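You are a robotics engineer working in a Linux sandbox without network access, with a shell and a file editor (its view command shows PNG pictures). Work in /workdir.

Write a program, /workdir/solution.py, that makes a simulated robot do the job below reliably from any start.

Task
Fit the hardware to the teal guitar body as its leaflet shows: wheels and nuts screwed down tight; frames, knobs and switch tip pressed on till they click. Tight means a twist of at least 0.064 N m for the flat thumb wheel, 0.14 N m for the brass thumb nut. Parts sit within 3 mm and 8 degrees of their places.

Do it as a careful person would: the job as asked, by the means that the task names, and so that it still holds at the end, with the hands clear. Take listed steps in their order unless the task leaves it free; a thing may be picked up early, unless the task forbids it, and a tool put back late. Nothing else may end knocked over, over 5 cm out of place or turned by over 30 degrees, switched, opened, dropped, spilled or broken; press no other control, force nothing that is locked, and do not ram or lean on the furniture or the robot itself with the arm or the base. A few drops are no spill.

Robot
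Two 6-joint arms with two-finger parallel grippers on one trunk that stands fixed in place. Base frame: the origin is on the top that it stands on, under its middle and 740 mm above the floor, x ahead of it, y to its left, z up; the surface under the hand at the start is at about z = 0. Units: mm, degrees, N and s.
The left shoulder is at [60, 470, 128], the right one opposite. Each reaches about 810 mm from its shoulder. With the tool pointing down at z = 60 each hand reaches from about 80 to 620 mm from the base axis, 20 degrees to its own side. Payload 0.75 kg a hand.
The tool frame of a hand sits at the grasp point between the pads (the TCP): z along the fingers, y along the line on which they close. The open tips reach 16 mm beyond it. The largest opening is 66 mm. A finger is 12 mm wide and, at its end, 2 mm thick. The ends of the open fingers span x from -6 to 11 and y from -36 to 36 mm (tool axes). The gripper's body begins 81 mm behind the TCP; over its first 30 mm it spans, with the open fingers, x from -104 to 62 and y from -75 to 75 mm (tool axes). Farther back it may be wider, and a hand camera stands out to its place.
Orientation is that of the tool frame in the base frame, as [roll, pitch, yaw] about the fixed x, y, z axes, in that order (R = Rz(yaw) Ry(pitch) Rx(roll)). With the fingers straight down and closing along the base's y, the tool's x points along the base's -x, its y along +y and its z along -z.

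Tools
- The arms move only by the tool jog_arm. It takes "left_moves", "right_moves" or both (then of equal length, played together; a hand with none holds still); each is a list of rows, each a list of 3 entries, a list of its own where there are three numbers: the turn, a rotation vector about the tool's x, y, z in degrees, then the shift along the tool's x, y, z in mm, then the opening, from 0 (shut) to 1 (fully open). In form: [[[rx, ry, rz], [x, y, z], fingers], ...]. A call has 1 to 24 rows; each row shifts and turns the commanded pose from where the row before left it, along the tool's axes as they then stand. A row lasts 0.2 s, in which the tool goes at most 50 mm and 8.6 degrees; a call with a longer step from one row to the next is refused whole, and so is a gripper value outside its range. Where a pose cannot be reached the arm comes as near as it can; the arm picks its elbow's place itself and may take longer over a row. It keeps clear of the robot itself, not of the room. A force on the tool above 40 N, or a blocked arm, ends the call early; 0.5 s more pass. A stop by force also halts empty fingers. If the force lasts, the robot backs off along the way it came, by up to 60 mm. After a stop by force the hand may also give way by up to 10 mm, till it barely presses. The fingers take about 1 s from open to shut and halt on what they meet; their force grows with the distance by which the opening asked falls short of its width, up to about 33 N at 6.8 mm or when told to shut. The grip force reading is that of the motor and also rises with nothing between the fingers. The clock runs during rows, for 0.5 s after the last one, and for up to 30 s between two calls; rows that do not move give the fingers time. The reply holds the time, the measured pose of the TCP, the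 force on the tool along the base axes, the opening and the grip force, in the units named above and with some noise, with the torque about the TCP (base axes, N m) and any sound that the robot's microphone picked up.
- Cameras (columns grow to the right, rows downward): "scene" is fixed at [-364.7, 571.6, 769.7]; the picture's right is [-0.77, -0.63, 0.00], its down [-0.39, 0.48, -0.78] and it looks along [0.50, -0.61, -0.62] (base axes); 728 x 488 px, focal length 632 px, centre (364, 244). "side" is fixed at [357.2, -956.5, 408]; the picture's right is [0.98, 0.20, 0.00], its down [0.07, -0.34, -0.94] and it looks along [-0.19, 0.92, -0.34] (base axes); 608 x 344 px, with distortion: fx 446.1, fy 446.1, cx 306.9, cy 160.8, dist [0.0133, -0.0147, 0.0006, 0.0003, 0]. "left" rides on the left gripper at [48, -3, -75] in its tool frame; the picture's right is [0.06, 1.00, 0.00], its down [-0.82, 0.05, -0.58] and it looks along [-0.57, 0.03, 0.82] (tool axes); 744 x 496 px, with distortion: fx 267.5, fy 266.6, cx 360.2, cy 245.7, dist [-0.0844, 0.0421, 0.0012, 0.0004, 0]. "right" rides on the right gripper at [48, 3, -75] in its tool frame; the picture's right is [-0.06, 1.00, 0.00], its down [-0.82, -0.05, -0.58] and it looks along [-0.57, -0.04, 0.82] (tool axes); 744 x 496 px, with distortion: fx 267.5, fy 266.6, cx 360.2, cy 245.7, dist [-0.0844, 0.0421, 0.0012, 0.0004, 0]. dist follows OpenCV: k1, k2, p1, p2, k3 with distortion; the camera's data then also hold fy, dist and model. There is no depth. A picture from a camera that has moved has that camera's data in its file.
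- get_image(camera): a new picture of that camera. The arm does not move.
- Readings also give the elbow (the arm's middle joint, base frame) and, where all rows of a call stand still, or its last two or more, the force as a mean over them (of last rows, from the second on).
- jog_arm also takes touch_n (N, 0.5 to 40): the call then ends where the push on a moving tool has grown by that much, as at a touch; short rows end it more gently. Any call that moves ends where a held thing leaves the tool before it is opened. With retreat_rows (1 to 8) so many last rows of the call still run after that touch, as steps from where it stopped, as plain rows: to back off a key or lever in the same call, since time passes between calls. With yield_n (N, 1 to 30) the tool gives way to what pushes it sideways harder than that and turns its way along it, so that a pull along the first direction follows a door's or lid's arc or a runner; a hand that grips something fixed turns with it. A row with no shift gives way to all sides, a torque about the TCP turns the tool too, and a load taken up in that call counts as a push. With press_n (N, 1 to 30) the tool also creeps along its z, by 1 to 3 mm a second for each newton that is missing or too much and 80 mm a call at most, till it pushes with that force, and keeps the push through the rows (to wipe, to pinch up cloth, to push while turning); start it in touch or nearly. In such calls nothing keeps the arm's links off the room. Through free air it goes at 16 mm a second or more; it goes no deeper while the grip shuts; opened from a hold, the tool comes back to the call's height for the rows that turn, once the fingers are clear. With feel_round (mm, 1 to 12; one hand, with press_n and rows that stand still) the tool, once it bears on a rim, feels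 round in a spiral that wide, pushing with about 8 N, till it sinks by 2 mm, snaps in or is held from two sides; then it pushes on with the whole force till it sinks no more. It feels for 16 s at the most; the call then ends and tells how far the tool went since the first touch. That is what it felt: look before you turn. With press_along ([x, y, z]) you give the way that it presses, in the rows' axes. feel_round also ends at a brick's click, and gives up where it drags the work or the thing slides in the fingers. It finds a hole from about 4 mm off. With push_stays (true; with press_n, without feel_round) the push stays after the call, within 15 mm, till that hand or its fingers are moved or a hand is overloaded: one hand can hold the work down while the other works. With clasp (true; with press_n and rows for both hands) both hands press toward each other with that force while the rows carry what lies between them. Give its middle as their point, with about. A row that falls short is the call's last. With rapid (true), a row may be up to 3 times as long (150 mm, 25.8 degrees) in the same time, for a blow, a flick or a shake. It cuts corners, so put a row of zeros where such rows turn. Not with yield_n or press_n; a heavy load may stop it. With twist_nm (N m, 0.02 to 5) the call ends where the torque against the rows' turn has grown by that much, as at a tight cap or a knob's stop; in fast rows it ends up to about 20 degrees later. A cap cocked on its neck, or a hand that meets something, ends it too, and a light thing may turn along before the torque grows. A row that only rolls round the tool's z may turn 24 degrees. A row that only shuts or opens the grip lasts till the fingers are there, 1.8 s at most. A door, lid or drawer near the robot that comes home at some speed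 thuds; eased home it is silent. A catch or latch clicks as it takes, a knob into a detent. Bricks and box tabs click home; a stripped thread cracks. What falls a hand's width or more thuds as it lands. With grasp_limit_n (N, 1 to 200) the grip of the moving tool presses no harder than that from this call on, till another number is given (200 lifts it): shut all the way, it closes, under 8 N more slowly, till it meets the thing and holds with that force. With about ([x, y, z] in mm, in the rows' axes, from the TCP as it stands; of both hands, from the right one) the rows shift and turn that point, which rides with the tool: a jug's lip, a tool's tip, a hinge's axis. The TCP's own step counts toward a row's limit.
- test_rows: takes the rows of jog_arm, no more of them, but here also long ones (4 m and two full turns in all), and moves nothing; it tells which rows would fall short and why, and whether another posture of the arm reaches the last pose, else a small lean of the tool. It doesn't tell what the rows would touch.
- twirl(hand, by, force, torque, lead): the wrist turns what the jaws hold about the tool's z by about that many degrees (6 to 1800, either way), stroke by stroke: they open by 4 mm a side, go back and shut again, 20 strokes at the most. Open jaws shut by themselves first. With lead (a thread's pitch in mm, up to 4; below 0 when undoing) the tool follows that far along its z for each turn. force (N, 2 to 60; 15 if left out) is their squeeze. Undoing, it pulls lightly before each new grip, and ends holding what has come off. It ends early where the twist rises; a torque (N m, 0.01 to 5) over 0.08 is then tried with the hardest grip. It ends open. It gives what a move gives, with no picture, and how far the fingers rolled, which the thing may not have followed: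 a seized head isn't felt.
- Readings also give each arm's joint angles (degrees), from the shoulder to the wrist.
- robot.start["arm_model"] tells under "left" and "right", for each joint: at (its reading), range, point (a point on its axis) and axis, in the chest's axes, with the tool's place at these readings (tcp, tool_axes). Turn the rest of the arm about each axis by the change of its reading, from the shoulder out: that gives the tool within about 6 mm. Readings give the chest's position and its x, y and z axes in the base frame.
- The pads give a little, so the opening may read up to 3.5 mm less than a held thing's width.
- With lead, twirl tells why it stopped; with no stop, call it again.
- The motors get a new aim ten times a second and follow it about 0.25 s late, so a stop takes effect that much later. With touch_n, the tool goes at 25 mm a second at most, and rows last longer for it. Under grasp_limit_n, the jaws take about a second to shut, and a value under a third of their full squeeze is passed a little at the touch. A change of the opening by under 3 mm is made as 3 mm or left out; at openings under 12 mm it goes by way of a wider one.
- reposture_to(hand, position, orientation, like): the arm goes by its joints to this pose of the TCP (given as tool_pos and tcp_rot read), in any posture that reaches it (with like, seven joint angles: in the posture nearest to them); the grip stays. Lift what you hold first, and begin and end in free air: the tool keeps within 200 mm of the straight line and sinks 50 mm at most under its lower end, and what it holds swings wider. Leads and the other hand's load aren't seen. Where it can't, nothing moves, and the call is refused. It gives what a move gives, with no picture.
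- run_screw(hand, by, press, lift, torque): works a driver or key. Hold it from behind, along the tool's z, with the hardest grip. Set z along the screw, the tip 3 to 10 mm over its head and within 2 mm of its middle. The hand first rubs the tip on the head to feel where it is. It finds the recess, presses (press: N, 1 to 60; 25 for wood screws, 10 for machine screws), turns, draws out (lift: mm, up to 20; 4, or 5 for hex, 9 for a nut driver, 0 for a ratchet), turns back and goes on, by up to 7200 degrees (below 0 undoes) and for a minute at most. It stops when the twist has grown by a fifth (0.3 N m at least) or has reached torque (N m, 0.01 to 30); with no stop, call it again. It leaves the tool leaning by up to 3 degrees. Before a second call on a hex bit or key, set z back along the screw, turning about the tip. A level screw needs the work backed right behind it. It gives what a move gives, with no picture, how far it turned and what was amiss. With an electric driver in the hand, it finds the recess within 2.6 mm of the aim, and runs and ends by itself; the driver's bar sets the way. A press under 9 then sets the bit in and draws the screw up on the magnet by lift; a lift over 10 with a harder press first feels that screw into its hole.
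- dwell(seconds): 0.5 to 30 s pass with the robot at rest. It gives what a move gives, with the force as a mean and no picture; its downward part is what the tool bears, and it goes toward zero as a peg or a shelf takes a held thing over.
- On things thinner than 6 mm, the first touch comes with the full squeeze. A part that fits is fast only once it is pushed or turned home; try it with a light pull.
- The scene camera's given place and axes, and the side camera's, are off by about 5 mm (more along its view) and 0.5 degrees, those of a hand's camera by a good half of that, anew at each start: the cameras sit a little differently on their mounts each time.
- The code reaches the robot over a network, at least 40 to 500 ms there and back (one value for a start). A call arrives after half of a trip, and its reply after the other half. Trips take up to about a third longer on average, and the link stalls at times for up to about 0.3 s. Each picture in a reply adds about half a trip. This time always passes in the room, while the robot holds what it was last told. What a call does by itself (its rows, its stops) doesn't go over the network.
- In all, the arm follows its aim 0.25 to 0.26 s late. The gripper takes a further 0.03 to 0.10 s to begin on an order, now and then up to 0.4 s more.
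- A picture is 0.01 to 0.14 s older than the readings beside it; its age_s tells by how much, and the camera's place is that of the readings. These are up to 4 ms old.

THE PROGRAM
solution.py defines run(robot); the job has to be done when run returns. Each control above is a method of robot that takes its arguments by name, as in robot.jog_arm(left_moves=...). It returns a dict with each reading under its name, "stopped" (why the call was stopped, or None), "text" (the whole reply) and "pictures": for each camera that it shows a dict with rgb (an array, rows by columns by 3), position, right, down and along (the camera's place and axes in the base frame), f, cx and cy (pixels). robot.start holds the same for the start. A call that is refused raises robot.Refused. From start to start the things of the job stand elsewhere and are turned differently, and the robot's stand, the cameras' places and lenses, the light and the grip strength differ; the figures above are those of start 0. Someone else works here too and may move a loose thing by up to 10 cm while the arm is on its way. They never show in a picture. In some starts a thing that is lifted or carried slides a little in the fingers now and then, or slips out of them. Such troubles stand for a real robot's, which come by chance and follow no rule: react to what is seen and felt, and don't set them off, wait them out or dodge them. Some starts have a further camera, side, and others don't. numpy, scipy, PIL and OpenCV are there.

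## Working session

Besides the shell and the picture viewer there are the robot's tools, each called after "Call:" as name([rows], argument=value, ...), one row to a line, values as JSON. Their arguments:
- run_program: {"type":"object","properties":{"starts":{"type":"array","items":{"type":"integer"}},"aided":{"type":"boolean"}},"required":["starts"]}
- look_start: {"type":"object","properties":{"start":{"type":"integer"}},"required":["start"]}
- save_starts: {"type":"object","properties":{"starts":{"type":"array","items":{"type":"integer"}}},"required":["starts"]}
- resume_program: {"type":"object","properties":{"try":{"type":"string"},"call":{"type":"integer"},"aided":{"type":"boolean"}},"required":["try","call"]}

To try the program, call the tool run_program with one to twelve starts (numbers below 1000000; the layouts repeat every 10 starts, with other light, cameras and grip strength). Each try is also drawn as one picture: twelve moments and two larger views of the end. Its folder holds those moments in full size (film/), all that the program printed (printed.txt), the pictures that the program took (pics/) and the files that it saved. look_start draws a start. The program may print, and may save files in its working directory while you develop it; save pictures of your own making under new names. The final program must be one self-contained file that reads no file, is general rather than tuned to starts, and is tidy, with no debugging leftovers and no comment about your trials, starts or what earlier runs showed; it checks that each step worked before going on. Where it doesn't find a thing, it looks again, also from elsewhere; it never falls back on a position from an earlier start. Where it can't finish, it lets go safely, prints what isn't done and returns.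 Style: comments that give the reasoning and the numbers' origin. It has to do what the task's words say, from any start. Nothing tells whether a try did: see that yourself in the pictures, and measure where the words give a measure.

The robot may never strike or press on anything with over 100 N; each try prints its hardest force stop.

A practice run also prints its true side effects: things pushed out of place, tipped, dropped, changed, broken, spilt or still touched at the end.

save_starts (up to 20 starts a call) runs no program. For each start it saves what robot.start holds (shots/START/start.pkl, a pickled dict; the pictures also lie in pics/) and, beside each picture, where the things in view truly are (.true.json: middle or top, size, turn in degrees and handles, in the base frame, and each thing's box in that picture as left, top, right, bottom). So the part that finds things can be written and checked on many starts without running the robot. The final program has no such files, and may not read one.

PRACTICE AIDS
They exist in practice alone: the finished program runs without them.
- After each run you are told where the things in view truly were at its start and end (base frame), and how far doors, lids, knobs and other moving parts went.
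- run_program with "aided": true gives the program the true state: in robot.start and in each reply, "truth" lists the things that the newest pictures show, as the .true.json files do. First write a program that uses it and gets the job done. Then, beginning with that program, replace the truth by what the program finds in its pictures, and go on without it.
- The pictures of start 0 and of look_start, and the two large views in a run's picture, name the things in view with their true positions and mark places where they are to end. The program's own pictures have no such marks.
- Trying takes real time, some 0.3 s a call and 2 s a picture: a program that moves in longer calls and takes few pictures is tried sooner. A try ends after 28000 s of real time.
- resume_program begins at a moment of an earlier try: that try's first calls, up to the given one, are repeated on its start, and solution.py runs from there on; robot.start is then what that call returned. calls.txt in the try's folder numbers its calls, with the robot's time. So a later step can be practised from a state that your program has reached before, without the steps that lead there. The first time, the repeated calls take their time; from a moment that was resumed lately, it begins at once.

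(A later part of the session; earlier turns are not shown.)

View /workdir/tmp/a.png

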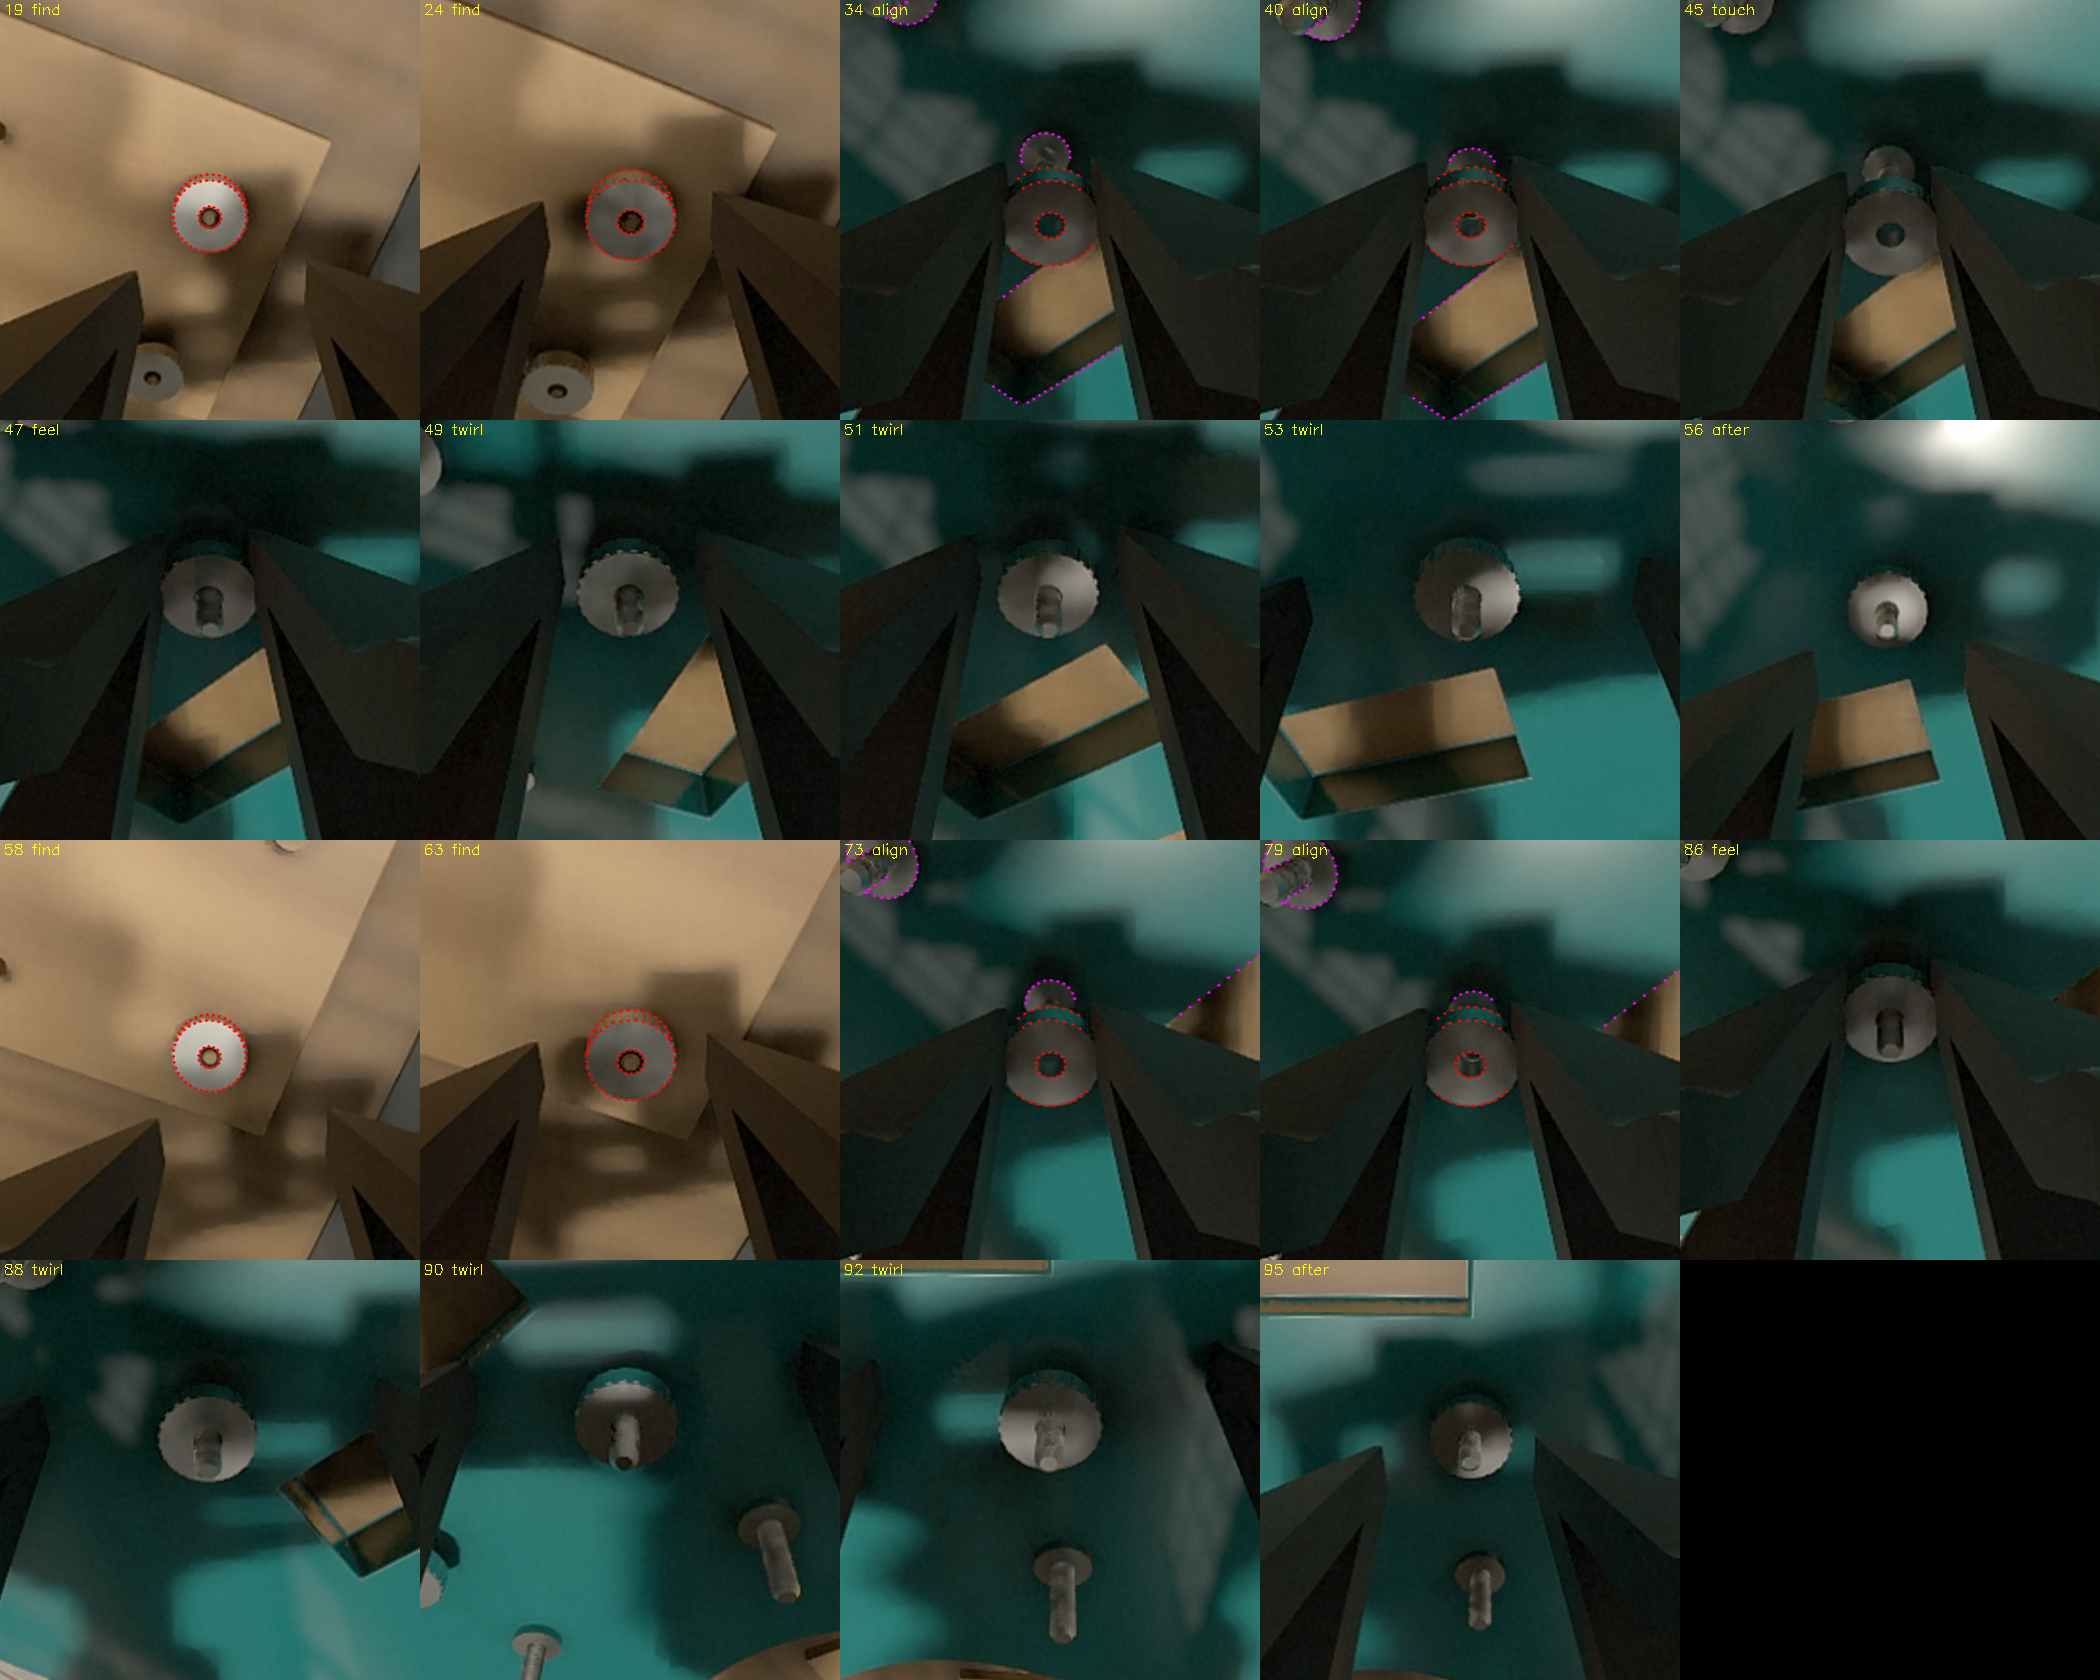

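```bash
cd /workdir && ls src dev tmp runs && wc -l src/*.py dev/*.py && cat mk.sh
```

```text
dev:
cam.py
common.py
e1.py
e2.py
eng.py
harness.py
kin.py
x1.py
x2.py
x3.py
x4.py
x5.py

runs:
002_start1
003_start0
004_start3
005_start0
006_start0
007_start0
008_start0
009_start0
010_start0
011_start0

src:
1_base.py
2_shapes.py
3_models.py
4_vision.py
5_arm.py

tmp:
a.png
an1.py
an2.py
arm1.py
b.png
ba0.pkl
ba0.py
ba1.pkl
ba1.py
fing.py
fing2.py
fs.pkl
fv.pkl
gb.py
ld.py
maps.py
mont.py
mosaic.py
scenes0.png
scenes1.png
scenes2.png
show.py
t1.py
t2.py
t3.py
tune.py
v.py
   71 src/1_base.py
  116 src/2_shapes.py
   99 src/3_models.py
  244 src/4_vision.py
  208 src/5_arm.py
   16 dev/cam.py
   83 dev/common.py
   10 dev/e1.py
   31 dev/e2.py
   38 dev/eng.py
   58 dev/harness.py
   54 dev/kin.py
   45 dev/x1.py
   35 dev/x2.py
   18 dev/x3.py
   19 dev/x4.py
   19 dev/x5.py
 1164 total
#!/bin/bash
# usage: mk.sh [dev script]  -> builds solution.py
cd /workdir
if [ -z "$1" ]; then cat src/[0-9]*.py > solution.py; else cat src/[0-9]*.py dev/harness.py "$@" > solution.py; fi
python3 -m py_compile solution.py && wc -l solution.py
```

```bash
cd /workdir && cat src/1_base.py src/2_shapes.py src/3_models.py
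```

```text
"""Fit the hardware to the guitar body, in the order of its leaflet.

Units are mm, N and radians; poses are 4x4 matrices in the base frame.
"""
from collections import namedtuple

import cv2
import numpy as np
from scipy.interpolate import CubicSpline
from scipy.spatial.transform import Rotation

DEG = np.pi / 180
inv = np.linalg.inv
norm = np.linalg.norm


# ---------------------------------------------------------------- poses

def pose(rotation=None, position=(0, 0, 0)):
    T = np.eye(4)
    if rotation is not None:
        T[:3, :3] = rotation
    T[:3, 3] = position
    return T


def shift(x=0.0, y=0.0, z=0.0):
    return pose(None, (x, y, z))


def turn(axis, angle):
    """Rotation about the x, y or z axis (0, 1, 2)."""
    i, j = (axis + 1) % 3, (axis + 2) % 3
    T = np.eye(4)
    T[i, i] = T[j, j] = np.cos(angle)
    T[j, i] = np.sin(angle)
    T[i, j] = -T[j, i]
    return T


def from_vector(v):
    """Pose from a shift and a rotation vector."""
    return pose(cv2.Rodrigues(np.array(v[3:], float))[0], v[:3])


def to_vector(T):
    return np.r_[T[:3, 3], Rotation.from_matrix(T[:3, :3]).as_rotvec()]


def apply(T, points):
    return np.asarray(points, float) @ T[:3, :3].T + T[:3, 3]


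def wrap(angle, period=2 * np.pi):
    return (angle + period / 2) % period - period / 2


def heading(T):
    return np.arctan2(T[1, 0], T[0, 0])


def lean(T):
    """Angle between a pose's z axis and straight up."""
    return np.arccos(np.clip(T[2, 2], -1, 1))


def standing(x, y, z, yaw=0.0):
    return shift(x, y, z) @ turn(2, yaw)


DOWN = turn(1, np.pi)   # fingers down, closing along y, camera on the robot's side


# ---------------------------------------------------------------- shapes

def along_edges(corners, z, step=2.0, closed=True):
    """Points on a polygon's sides, clear of its corners, and the sides' directions."""
    corners = np.array(corners, float)
    ends = np.roll(corners, -1, 0)
    points, directions = [], []
    for a, b in list(zip(corners, ends))[:None if closed else -1]:
        n = max(2, int(norm(b - a) / step))
        points.append(a + (np.arange(n)[:, None] + 1) / (n + 1) * (b - a))
        directions.append(np.tile((b - a) / norm(b - a), (n, 1)))
    points, directions = np.vstack(points), np.vstack(directions)
    return np.c_[points, np.full(len(points), z)], np.c_[directions, np.zeros(len(points))]


def along_circle(radius, z, at=(0, 0)):
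    a = np.linspace(0, 2 * np.pi, int(np.clip(4 * radius, 14, 48)), endpoint=False)
    return (np.c_[at[0] + radius * np.cos(a), at[1] + radius * np.sin(a), 0 * a + z],
            np.c_[-np.sin(a), np.cos(a), 0 * a])


def rectangle(width, length, at=(0, 0)):
    return np.array([(-1, -1), (1, -1), (1, 1), (-1, 1)]) * (width / 2, length / 2) + at


class Solid:
    """An upright convex column from z0 to z1: the base of Cylinder and Prism.

    edges names those that show in a picture: "top", "foot" and "sides".
    """

    def contour(self, eye):
        for name, (points, directions), faces_eye in (("top", self.top, eye[2] > self.z1),
                                                      ("foot", self.foot, eye[2] < self.z0)):
            if name in self.edges:
                outward = np.c_[directions[:, 1], -directions[:, 0]]
                keep = faces_eye | ((outward * (eye[:2] - points[:, :2])).sum(1) > 0)
                yield points[keep], directions[keep]
        n = int((self.z1 - self.z0) / 1.6) - 1
        if "sides" in self.edges and n > 1:
            for a, b in self.uprights(eye):
                a, b = np.r_[a, self.z0], np.r_[b, self.z1]
                yield np.linspace(a, b, n + 2)[1:-1], np.tile((b - a) / norm(b - a), (n, 1))

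    def hides(self, points, eye, margin):
        """Which points have this solid, grown by margin, between them and the eye."""
        ray = eye - points
        rise = np.where(np.abs(ray[:, 2]) < 1e-6, 1e-6, ray[:, 2])
        a, b = (self.z0 - margin - points[:, 2]) / rise, (self.z1 + margin - points[:, 2]) / rise
        enter, leave = np.maximum(np.minimum(a, b), 0), np.minimum(np.maximum(a, b), 1)
        return (enter < leave) & self.crossed(points[:, :2], ray[:, :2], enter, leave, margin)


class Cylinder(Solid):
    def __init__(self, radius, z0, z1, at=(0, 0), edges="top foot sides", top_radius=None):
        self.radius, self.top_radius = radius, top_radius or radius
        self.z0, self.z1, self.at, self.edges = z0, z1, np.array(at, float), edges
        self.top, self.foot = along_circle(self.top_radius, z1, at), along_circle(radius, z0, at)

    def uprights(self, eye):
        off = eye[:2] - self.at
        widening = (self.top_radius - self.radius) / (self.z1 - self.z0)
        radius = self.radius + widening * (eye[2] - self.z0)
        if norm(off) < abs(radius) + 0.2 * abs(eye[2] - self.z1):   # seen end on
            return []
        a = np.arctan2(off[1], off[0]) + np.array([-1, 1]) * np.arccos(radius / norm(off))
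        return [(self.at + self.radius * d, self.at + self.top_radius * d)
                for d in np.c_[np.cos(a), np.sin(a)]]

    def crossed(self, start, ray, enter, leave, margin):
        start = start - self.at
        t = np.clip(-(start * ray).sum(1) / ((ray * ray).sum(1) + 1e-9), enter, leave)
        return norm(start + t[:, None] * ray, axis=1) < self.top_radius + margin


class Prism(Solid):
    def __init__(self, corners, z0, z1, edges="top foot sides"):
        self.corners, self.z0, self.z1, self.edges = np.array(corners, float), z0, z1, edges
        self.top, self.foot = along_edges(corners, z1), along_edges(corners, z0)
        side = np.roll(self.corners, -1, 0) - self.corners
        self.normals = np.c_[side[:, 1], -side[:, 0]] / norm(side, axis=1)[:, None]

    def uprights(self, eye):
        near = (self.normals * (eye[:2] - self.corners)).sum(1) > 0
        return [(corner, corner) for corner in self.corners[near != np.roll(near, 1)]]

    def crossed(self, start, ray, enter, leave, margin):
        room = (self.normals * self.corners).sum(1) + margin - start @ self.normals.T
        rate = ray @ self.normals.T
        t = room / np.where(np.abs(rate) < 1e-9, 1e-9, rate)
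        enter = np.maximum(enter, np.where(rate < 0, t, -np.inf).max(1))
        return enter < np.minimum(leave, np.where(rate >= 0, t, np.inf).min(1))


class Shape:
    """Solids, plus lines drawn on faces that look up (marks) or down (undermarks)."""

    def __init__(self, solids, marks=(), undermarks=()):
        self.solids, self.marks, self.undermarks = list(solids), list(marks), list(undermarks)

    def contour(self, eye):
        """Points on the edges that the eye can see, and the edges' directions."""
        lines = [line for solid in self.solids for line in solid.contour(eye)]
        lines += [line for line in self.marks if eye[2] > line[0][0, 2]]
        lines += [line for line in self.undermarks if eye[2] < line[0][0, 2]]
        points, directions = (np.vstack(a) for a in zip(*lines))
        # Where an edge is foreshortened its points would pile up, so they are thinned out.
        length = norm(np.cross(directions, points - eye), axis=1) / norm(points - eye, axis=1)
        seen = (np.diff(np.floor(np.cumsum(np.minimum(1.2 * length, 1))), prepend=0) > 0)
        seen &= (length > 0.2) & ~self.hides(points, eye, -0.4)
        return points[seen], directions[seen]

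    def hides(self, points, eye, margin):
        return np.any([solid.hides(points, eye, margin) for solid in self.solids], axis=0)


# ---------------------------------------------------------------- the guitar
# All sizes were measured from hand-camera pictures.  The body's frame has its origin on the
# top face in the middle of the bridge cavity, y toward the neck and x toward the switch side.

BODY_HEIGHT = 42.0
OUTLINE = [
    (-34.6, 185.3), (-36.2, 184.3), (-39, 177.2), (-43, 163.8), (-47, 156.2), (-54.8, 160.3),
    (-58.9, 168.2), (-63.6, 177.8), (-72.9, 189.7), (-100.9, 187.7), (-112.8, 175.1),
    (-117.9, 159.4), (-120.8, 138.4), (-117.4, 107.8), (-109.3, 86.2), (-105.9, 63),
    (-114.9, 36.9), (-129.1, 18.5), (-143.9, -7.4), (-152.2, -38.1), (-153.2, -61.2),
    (-152.1, -83.5), (-146.9, -116.1), (-131, -141.1), (-109.9, -157.2), (-83, -170.8),
    (-57.2, -169.1), (-42.7, -162.2), (-9.6, -146), (17.6, -144), (37.9, -150.5),
    (70.4, -164.4), (88.9, -170), (108.3, -165.6), (123.6, -151.7), (134.6, -139.8),
    (148.2, -112.5), (149.8, -88.4), (148.4, -63.8), (146.6, -34.9), (129.4, 16.6),
    (118.6, 32.6), (101.8, 60.8), (101.3, 89), (111.3, 110.2), (121, 130.7), (125.9, 161.9),
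    (119.9, 192.9), (109.8, 214.8), (100.1, 222.8), (81.6, 224), (69.7, 214.5), (64.7, 201.1),
    (62.2, 191.3), (56.2, 177.1), (53, 174.6), (44.2, 178.4), (36.8, 185.8), (34.6, 187.9)]
NECK_POCKET = [(27.3, 186), (27.3, 127.8), (-27.3, 127.8), (-27.3, 186)]
NECK_CAVITY, BRIDGE_CAVITY = (0, 86), (0, 0)
CAVITY_DEPTH = 17.7
BRIDGE_POSTS = [(-37, -46), (37, -46)]
TAIL_STUDS = [(-41, -94), (41, -94)]
POTS = [(-90, 10), (-110, -36), (-107, -85), (-83, -130)]   # from the neck to the tail
GUARD_PINS = [(-68, 70), (-74, 134)]
SWITCH = (90, 156)

Post = namedtuple("Post", "base_radius shoulder radius top")
BRIDGE_POST = Post(6.0, 4.5, 2.45, 23.2)
TAIL_STUD = Post(7.5, 3.6, 2.9, 24.4)
POT = Post(6.6, 2.5, 2.95, 12.2)
GUARD_PIN = Post(7.0, 7.5, 3.0, 13.3)
SWITCH_LEVER = Post(6.0, 7.5, 2.15, 18.6)


def body_outline(step):
    knots = np.r_[0, np.cumsum(norm(np.diff(OUTLINE, axis=0), axis=1))]
    curve, t = CubicSpline(knots, OUTLINE), np.arange(4, knots[-1] - 4, step)
    directions = curve(t, 1) / norm(curve(t, 1), axis=1)[:, None]
    return np.c_[curve(t), 0 * t], np.c_[directions, 0 * t]


def body_shape():
    marks = [body_outline(3.5), along_edges(NECK_POCKET, 0.0, 3.0, closed=False)]
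    marks += [along_edges(rectangle(72, 40, at), 0.0, 3.0) for at in (NECK_CAVITY, BRIDGE_CAVITY)]
    solids = []
    for post, places in ((BRIDGE_POST, BRIDGE_POSTS), (TAIL_STUD, TAIL_STUDS), (POT, POTS),
                         (GUARD_PIN, GUARD_PINS), (SWITCH_LEVER, [SWITCH])):
        for at in places:
            # A base's wall mirrors the lacquer, so only its top rim makes a sure edge.
            if post is POT:
                a = np.arange(6) * np.pi / 3
                corners = at + post.base_radius * np.c_[np.cos(a), np.sin(a)]
                solids.append(Prism(corners, 0, post.shoulder, edges="top"))
            else:
                solids.append(Cylinder(post.base_radius, 0, post.shoulder, at, edges="top"))
            solids.append(Cylinder(post.radius, post.shoulder, post.top - 0.6, at, edges="sides"))
    return Shape(solids, marks)


BODY = body_shape()


# ---------------------------------------------------------------- the parts
# A part's frame has its origin in the middle of its underside, z up and y along its length.

def washer_shape(radius, height, hole, edges="top foot sides"):
    return Shape([Cylinder(radius, 0, height, edges=edges)],
                 [along_circle(hole, height)], [along_circle(hole, 0)])


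def plate_shape(corners, height, hole, holes, edges="top foot sides", marks=()):
    return Shape([Prism(corners, 0, height, edges)],
                 [along_circle(hole, height, at) for at in holes] + list(marks),
                 [along_circle(hole, 0, at) for at in holes])


def frame_shape():
    outer, inner, height = (47.2, 90), (39.6, 71.6), 9
    bars = [Prism(rectangle(3.8, 90, (side * 21.7, 0)), 0, height, "") for side in (-1, 1)]
    bars += [Prism(rectangle(47.2, 9.2, (0, side * 40.4)), 0, height, "") for side in (-1, 1)]
    return Shape(bars, [along_edges(rectangle(*size), z)
                        for size in (outer, inner) for z in (0, height)])


PICKUP = Shape([Prism(rectangle(37.5, 69.6), 0, 34)],
               [along_circle(2.35, 34, (x, y)) for x in (-9.1, 9.1) for y in np.linspace(-25.4, 25.4, 6)])
FRAME = frame_shape()
WHEEL = washer_shape(9.5, 6, 2.85)
NUT = washer_shape(9.5, 11.7, 3.2)
RING = washer_shape(17.4, 3, 6.45, "top")
BRIDGE = plate_shape(rectangle(13.7, 89.7), 11, 3.2, [(0, -37), (0, 37)])
TAILPIECE = plate_shape(rectangle(18.7, 103.7), 12, 3.7, [(0, -41), (0, 41)])
GUARD = plate_shape([(20.5, -50), (20.5, 50), (-8.5, 50), (-20.5, 35.7), (-10.7, -38), (1.2, -50)],
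                    3, 3.7, [(7.5, -30), (1.5, 34)], "top")
KNOB = Shape([Cylinder(12.6, 0, 13), Cylinder(11, 13, 15.7, edges="top")], [], [along_circle(3.3, 0)])
TIP = Shape([Cylinder(6.3, 0, 16, edges="foot sides"),
             Cylinder(6.3, 16, 21, edges="top sides", top_radius=3.3)], [], [along_circle(2.3, 0)])
```

```bash
cd /workdir && cat src/4_vision.py
```

```text
# ---------------------------------------------------------------- pictures

# Straight edges of one finger (start and end; tool axes, y counted from the fingertip's face).
FINGER_EDGES = np.array([
    [(7.9, 0.0, 16.28), (-0.88, -0.05, 16.22)], [(-1.35, 0.08, 15.36), (-25.45, 6.71, -51.95)],
    [(8.64, 1.61, 17.22), (18.67, 25.1, -34.39)], [(9.71, 7.21, -42.16), (6.06, 3.48, -18.22)],
    [(10.55, 6.88, -42.96), (17.04, 7.93, -49.88)], [(9.11, 8.28, -54.92), (-5.6, 7.38, -55.4)],
    [(25.19, 14.99, -43.3), (25.47, 20.58, -43.11)]])
# Two rings of points that together cover a finger as its camera sees it.
FINGER_COVER = [
    [(8, 0, 16.3), (8.5, 1.9, 16.3), (18.7, 25.1, -34.4), (25.2, 23, -43.2), (26, 30, -44),
     (30, 30, -54), (22, 34, -66), (-20, 30, -76), (-34, 9, -76), (-25.5, 6.7, -52), (-1.1, 0, 16.2)],
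    [(25.2, 8, -43.2), (25.4, 26, -43.2), (22, 26, -60), (22, 8, -60)]]
EDGE_MIN = 0.025   # wood grain and shadow rims stay below this contrast per pixel


def lookup(image, uv):
    """An image's values at any array of (column, row) positions."""
    flat = np.asarray(uv, np.float32).reshape(-1, 2)
    rows = -(-len(flat) // 1024)    # remap wants a 2-D array of moderate size
    grid = np.zeros((max(rows, 1) * 1024, 2), np.float32)
    grid[:len(flat)] = flat
    values = cv2.remap(image, grid.reshape(-1, 1024, 2), None, cv2.INTER_LINEAR,
                       borderMode=cv2.BORDER_REPLICATE)
    return values.reshape(-1, *image.shape[2:])[:len(flat)].reshape(uv.shape[:-1] + image.shape[2:])


class Picture:
    """A camera picture with the pose from which it was taken."""

    def __init__(self, data, camera=None):
        self.lens = data
        u, _, v = np.linalg.svd(np.array([data["right"], data["down"], data["along"]]).T)
        self.told = pose(u @ v, data["position"])
        self.camera = self.told if camera is None else camera
        rgb = data["rgb"].astype(np.float32)
        self.fine = cv2.GaussianBlur(rgb, (0, 0), 0.7)
        self.soft = cv2.GaussianBlur(rgb, (0, 0), 3.0)
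        self.free = np.zeros(rgb.shape[:2], np.float32)
        self.free[4:-4, 4:-4] = 1
        self._field = None

    def project(self, points):
        """Pixels of points given in the camera's axes."""
        lens = self.lens
        x, y = (points[..., i] / np.maximum(points[..., 2], 1e-3) for i in (0, 1))
        k1, k2, p1, p2, k3 = lens.get("dist", np.zeros(5))
        r = np.minimum(x * x + y * y, 9.0)
        s = 1 + r * (k1 + r * (k2 + r * k3))
        u = x * s + 2 * p1 * x * y + p2 * (r + 2 * x * x)
        v = y * s + p1 * (r + 2 * y * y) + 2 * p2 * x * y
        return np.stack([lens["f"] * u + lens["cx"], lens.get("fy", lens["f"]) * v + lens["cy"]],
                        -1).clip(-5000, 5000)

    def pixels(self, points):
        return self.project(apply(inv(self.camera), points))

    def shows(self, uv):
        return lookup(self.free, uv) > 0.99

    def mask_fingers(self, mount, width):
        for ring in FINGER_COVER:
            ring = np.array(ring) + (0, width / 2, 0)
            ring = np.vstack([np.linspace(a, b, 6) for a, b in zip(ring, np.roll(ring, -1, 0))])
            for side in (-1, 1):
                points = apply(inv(mount), ring * (1, side, 1))
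                points[:, 2] = np.maximum(points[:, 2], norm(points[:, :2], axis=1) / 2.5)
                polygon = [self.project(points).round().astype(np.int32)]
                cv2.fillPoly(self.free, polygon, 0)
                cv2.polylines(self.free, polygon, True, 0, 6)

    def across(self, points, directions):
        """Pixels of edge points (camera axes), and the picture's directions across the edges."""
        uv = self.project(points)
        t = self.project(points + 0.2 * directions) - uv
        t /= norm(t, axis=1)[:, None] + 1e-9
        return uv, np.c_[t[:, 1], -t[:, 0]]

    def find_edges(self, uv, normals, reach):
        """Distance along each normal to the likeliest edge within reach, and its contrast.

        Contrast is what the fine picture's slope has over the soft one's: that keeps the
        sharp rims of things and drops the rims of shadows.  It is taken relative to the
        brightness, as black parts often lie in the hand's own shadow.
        """
        steps = np.arange(-reach - 1.5, reach + 1.51, 0.5)
        line = uv[:, None] + steps[None, :, None] * normals[:, None]
        aside = np.c_[-normals[:, 1], normals[:, 0]][:, None]
        fine = sum(lookup(self.fine, line + k * aside) for k in (-1, 0, 1)) / 3
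        soft = lookup(self.soft, line)
        slope, soft_slope = (norm(a[:, 4:] - a[:, :-4], axis=2) / 2 for a in (fine, soft))
        contrast = (slope - soft_slope) / (np.minimum(soft[:, 2:-2].mean(2), 70) + 12)
        before, here, after = slope[:, :-2], slope[:, 1:-1], slope[:, 2:]
        contrast = np.maximum(contrast[:, 1:-1], 0) * ((here >= before) & (here >= after))
        steps = steps[3:-3]
        merit = contrast / (contrast + 0.08) * np.exp(-0.5 * (steps / (0.8 * reach)) ** 2)
        best = np.arange(len(uv)), merit.argmax(1)
        peak = 0.25 * (before - after)[best] / np.minimum((before - 2 * here + after)[best], -1e-6)
        return steps[best[1]] + peak.clip(-0.5, 0.5), contrast[best]

    def edge_field(self):
        """Edge contrast with doubled direction angle, so that crossing edges cancel."""
        if self._field is None:
            terms = []
            for image in (self.fine, self.soft):
                gx, gy = (cv2.Sobel(image, -1, *d, scale=1 / 8) for d in ((1, 0), (0, 1)))
                terms.append([cv2.transform(a, np.ones((1, 3))) for a in (gx * gx, gy * gy, gx * gy)])
            (xx, yy, xy), (soft_xx, soft_yy, _) = terms
            contrast = np.maximum(np.sqrt(xx + yy) - np.sqrt(soft_xx + soft_yy), 0)
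            contrast /= np.minimum(self.soft.mean(2), 70) + 12
            weight = contrast / (contrast + 0.06) / (xx + yy + 1e-6) * self.free
            self._field = np.dstack([(xx - yy) * weight, 2 * xy * weight])
        return self._field


Fit = namedtuple("Fit", "pose support count information")


def visible_edges(picture, shape, T, others=()):
    """The shape's edge points (its own axes) that the picture can show, with their directions.

    others are (shape, pose) of things that may stand in the way.
    """
    eye = picture.camera[:3, 3]
    points, directions = shape.contour(apply(inv(T), eye))
    seen = apply(inv(picture.camera) @ T, points)
    keep = (seen[:, 2] > 15) & picture.shows(picture.project(seen))
    points, directions = points[keep], directions[keep]
    for other, place in others:
        keep = ~other.hides(apply(inv(place) @ T, points), apply(inv(place), eye), 1.2)
        points, directions = points[keep], directions[keep]
    return points, directions


def fit(pictures, shape, start, spread, others=(), reaches=(4, 3, 2, 1.5), pivot=None, prior=None):
    """Move a shape from the pose start till its edges lie on the edges in the pictures.

    spread is the doubt (3 shifts, 3 turns) in the pose prior, in the axes of pivot.  Support
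    is the share of the shape's visible edge points that found an edge within a pixel.
    """
    prior = start if prior is None else prior
    pivot = prior if pivot is None else pivot
    T, weights = start, 1 / np.asarray(spread, float) ** 2
    for reach in reaches:
        jacobians, misses, trusts = [np.zeros((0, 6))], [np.zeros(0)], [np.zeros(0)]
        for picture in pictures:
            points, directions = visible_edges(picture, shape, T, others)
            to_camera = inv(picture.camera) @ T
            seen = apply(to_camera, points)
            uv, normals = picture.across(seen, directions @ to_camera[:3, :3].T)
            miss, contrast = picture.find_edges(uv, normals, reach)
            axes = (inv(picture.camera) @ pivot)[:3, :3].T
            rate = np.stack([((picture.project(seen + 0.01 * a) - uv) * normals).sum(1)
                             for a in axes], 1) / 0.01
            jacobians.append(np.c_[rate, np.cross(apply(inv(pivot) @ T, points), rate)])
            misses.append(miss)
            trusts.append((contrast > EDGE_MIN) * contrast / (contrast + 0.04))
        J, miss, trust = np.vstack(jacobians), np.concatenate(misses), np.concatenate(trusts)
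        moved, step = to_vector(inv(pivot) @ T @ inv(prior) @ pivot), np.zeros(6)
        for _ in range(4):
            # Neighbouring points err alike, so each counts as good to 1 px only.
            w = trust / (1 + ((miss - J @ step) / (0.35 * reach)) ** 2)
            information = J.T @ (w[:, None] * J)
            step = np.linalg.solve(information + np.diag(weights), J.T @ (w * miss) - weights * moved)
        T = pivot @ from_vector(step) @ inv(pivot) @ T
    hits = (trust > 0) & (np.abs(miss - J @ step) < 1.0)
    return Fit(T, hits.sum() / max(len(hits), 1), len(hits), information)


def grid(*ranges):
    """All combinations of steps, from (half width, step) for each axis."""
    axes = [np.arange(-int(half / step), int(half / step) + 1) * step for half, step in ranges]
    return np.stack(np.meshgrid(*axes, indexing="ij"), -1).reshape(-1, len(axes))


def search(picture, shape, poses, offsets, others=(), blur=1.0, keep=3):
    """The best distinct placements among the poses shifted by the offsets (base axes)."""
    field = cv2.GaussianBlur(picture.edge_field(), (0, 0), blur)
    found = []
    for T in poses:
        points, directions = shape.contour(apply(inv(T), picture.camera[:3, 3]))
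        every = max(1, len(points) // 70)
        to_camera = inv(picture.camera) @ T
        seen = apply(to_camera, points[::every])
        _, n = picture.across(seen, directions[::every] @ to_camera[:3, :3].T)
        uv = picture.project(seen[None] + (offsets @ picture.camera[:3, :3])[:, None])
        wanted = np.c_[n[:, 0] ** 2 - n[:, 1] ** 2, 2 * n[:, 0] * n[:, 1]]
        score = (lookup(field, uv) * wanted).sum(2).mean(1)
        for _ in range(keep):
            best = score.argmax()
            found.append((score[best], shift(*offsets[best]) @ T))
            score[norm(offsets - offsets[best], axis=1) < 3] = -1
    chosen = []
    for _, T in sorted(found, key=lambda f: -f[0]):
        steps = [to_vector(inv(other) @ T) for other in chosen]
        if all(norm(s[:3]) > 2.5 or norm(s[3:]) > 8 * DEG for s in steps):
            chosen.append(T)
        if len(chosen) == keep:
            break
    return chosen


class Fingers:
    """Both fingers' edges, as a shape in the tool's axes."""

    def __init__(self, width):
        lines = [(np.linspace(0.15, 0.85, n)[:, None] * (b - a) + a + (0, width / 2, 0),
                  np.tile((b - a) / norm(b - a), (n, 1)))
                 for (a, b), n in zip(FINGER_EDGES, (8, 24, 18, 6, 5, 6, 5))]
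        self.lines = [np.vstack([a, a * (1, -1, 1)]) for a in map(np.vstack, zip(*lines))]

    def contour(self, eye):
        return self.lines


def find_mount(data, told, width):
    """The camera's true pose on its hand, from where the open fingers show in a picture."""
    picture, fingers = Picture(data, told), Fingers(width)
    spread = [2.5] * 3 + [0.25 * DEG] * 3
    fits = [fit([picture], fingers, T, spread, reaches=(6, 4, 3, 2, 1.5), prior=np.eye(4),
                pivot=shift(*told[:3, 3]))
            for T in search(picture, fingers, [np.eye(4)], grid(*[(7, 0.7)] * 3), blur=2.0)]
    best = max(fits, key=lambda f: f.support)
    return inv(best.pose) @ told, best.support


def search_body(picture):
    """Rough poses of the body: its outline has teal on the inside and none outside."""
    red, green, blue = cv2.split(picture.soft)
    teal = ((np.minimum(green, blue + 0.15 * green) - red) / (green + 15) / 0.25).clip(0, 1)
    teal = cv2.GaussianBlur((teal - 0.4) * picture.free, (0, 0), 2)
    floor = np.c_[grid((480, 4), (480, 4)), np.full(241 * 241, BODY_HEIGHT)] + (330, 0, 0)
    seen = apply(inv(picture.camera), floor)
    plan = (lookup(teal, picture.project(seen)) * (seen[:, 2] > 30)).reshape(241, 241)
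    found = []
    for yaw in np.arange(-40, 41, 2.5) * DEG:
        ring = apply(turn(2, yaw), body_outline(6.0)[0])[:, 1::-1] / 4 + 70
        inside = cv2.fillPoly(np.zeros((141, 141), np.float32), [ring.round().astype(np.int32)], 1)
        pattern = 2 * inside - cv2.dilate(inside, np.ones((13, 13)))
        score = cv2.filter2D(plan.astype(np.float32), -1, pattern, borderType=cv2.BORDER_CONSTANT)
        found.append((score.max(), standing(*floor[score.argmax()], yaw)))
    return max(found, key=lambda f: f[0])[1]
```

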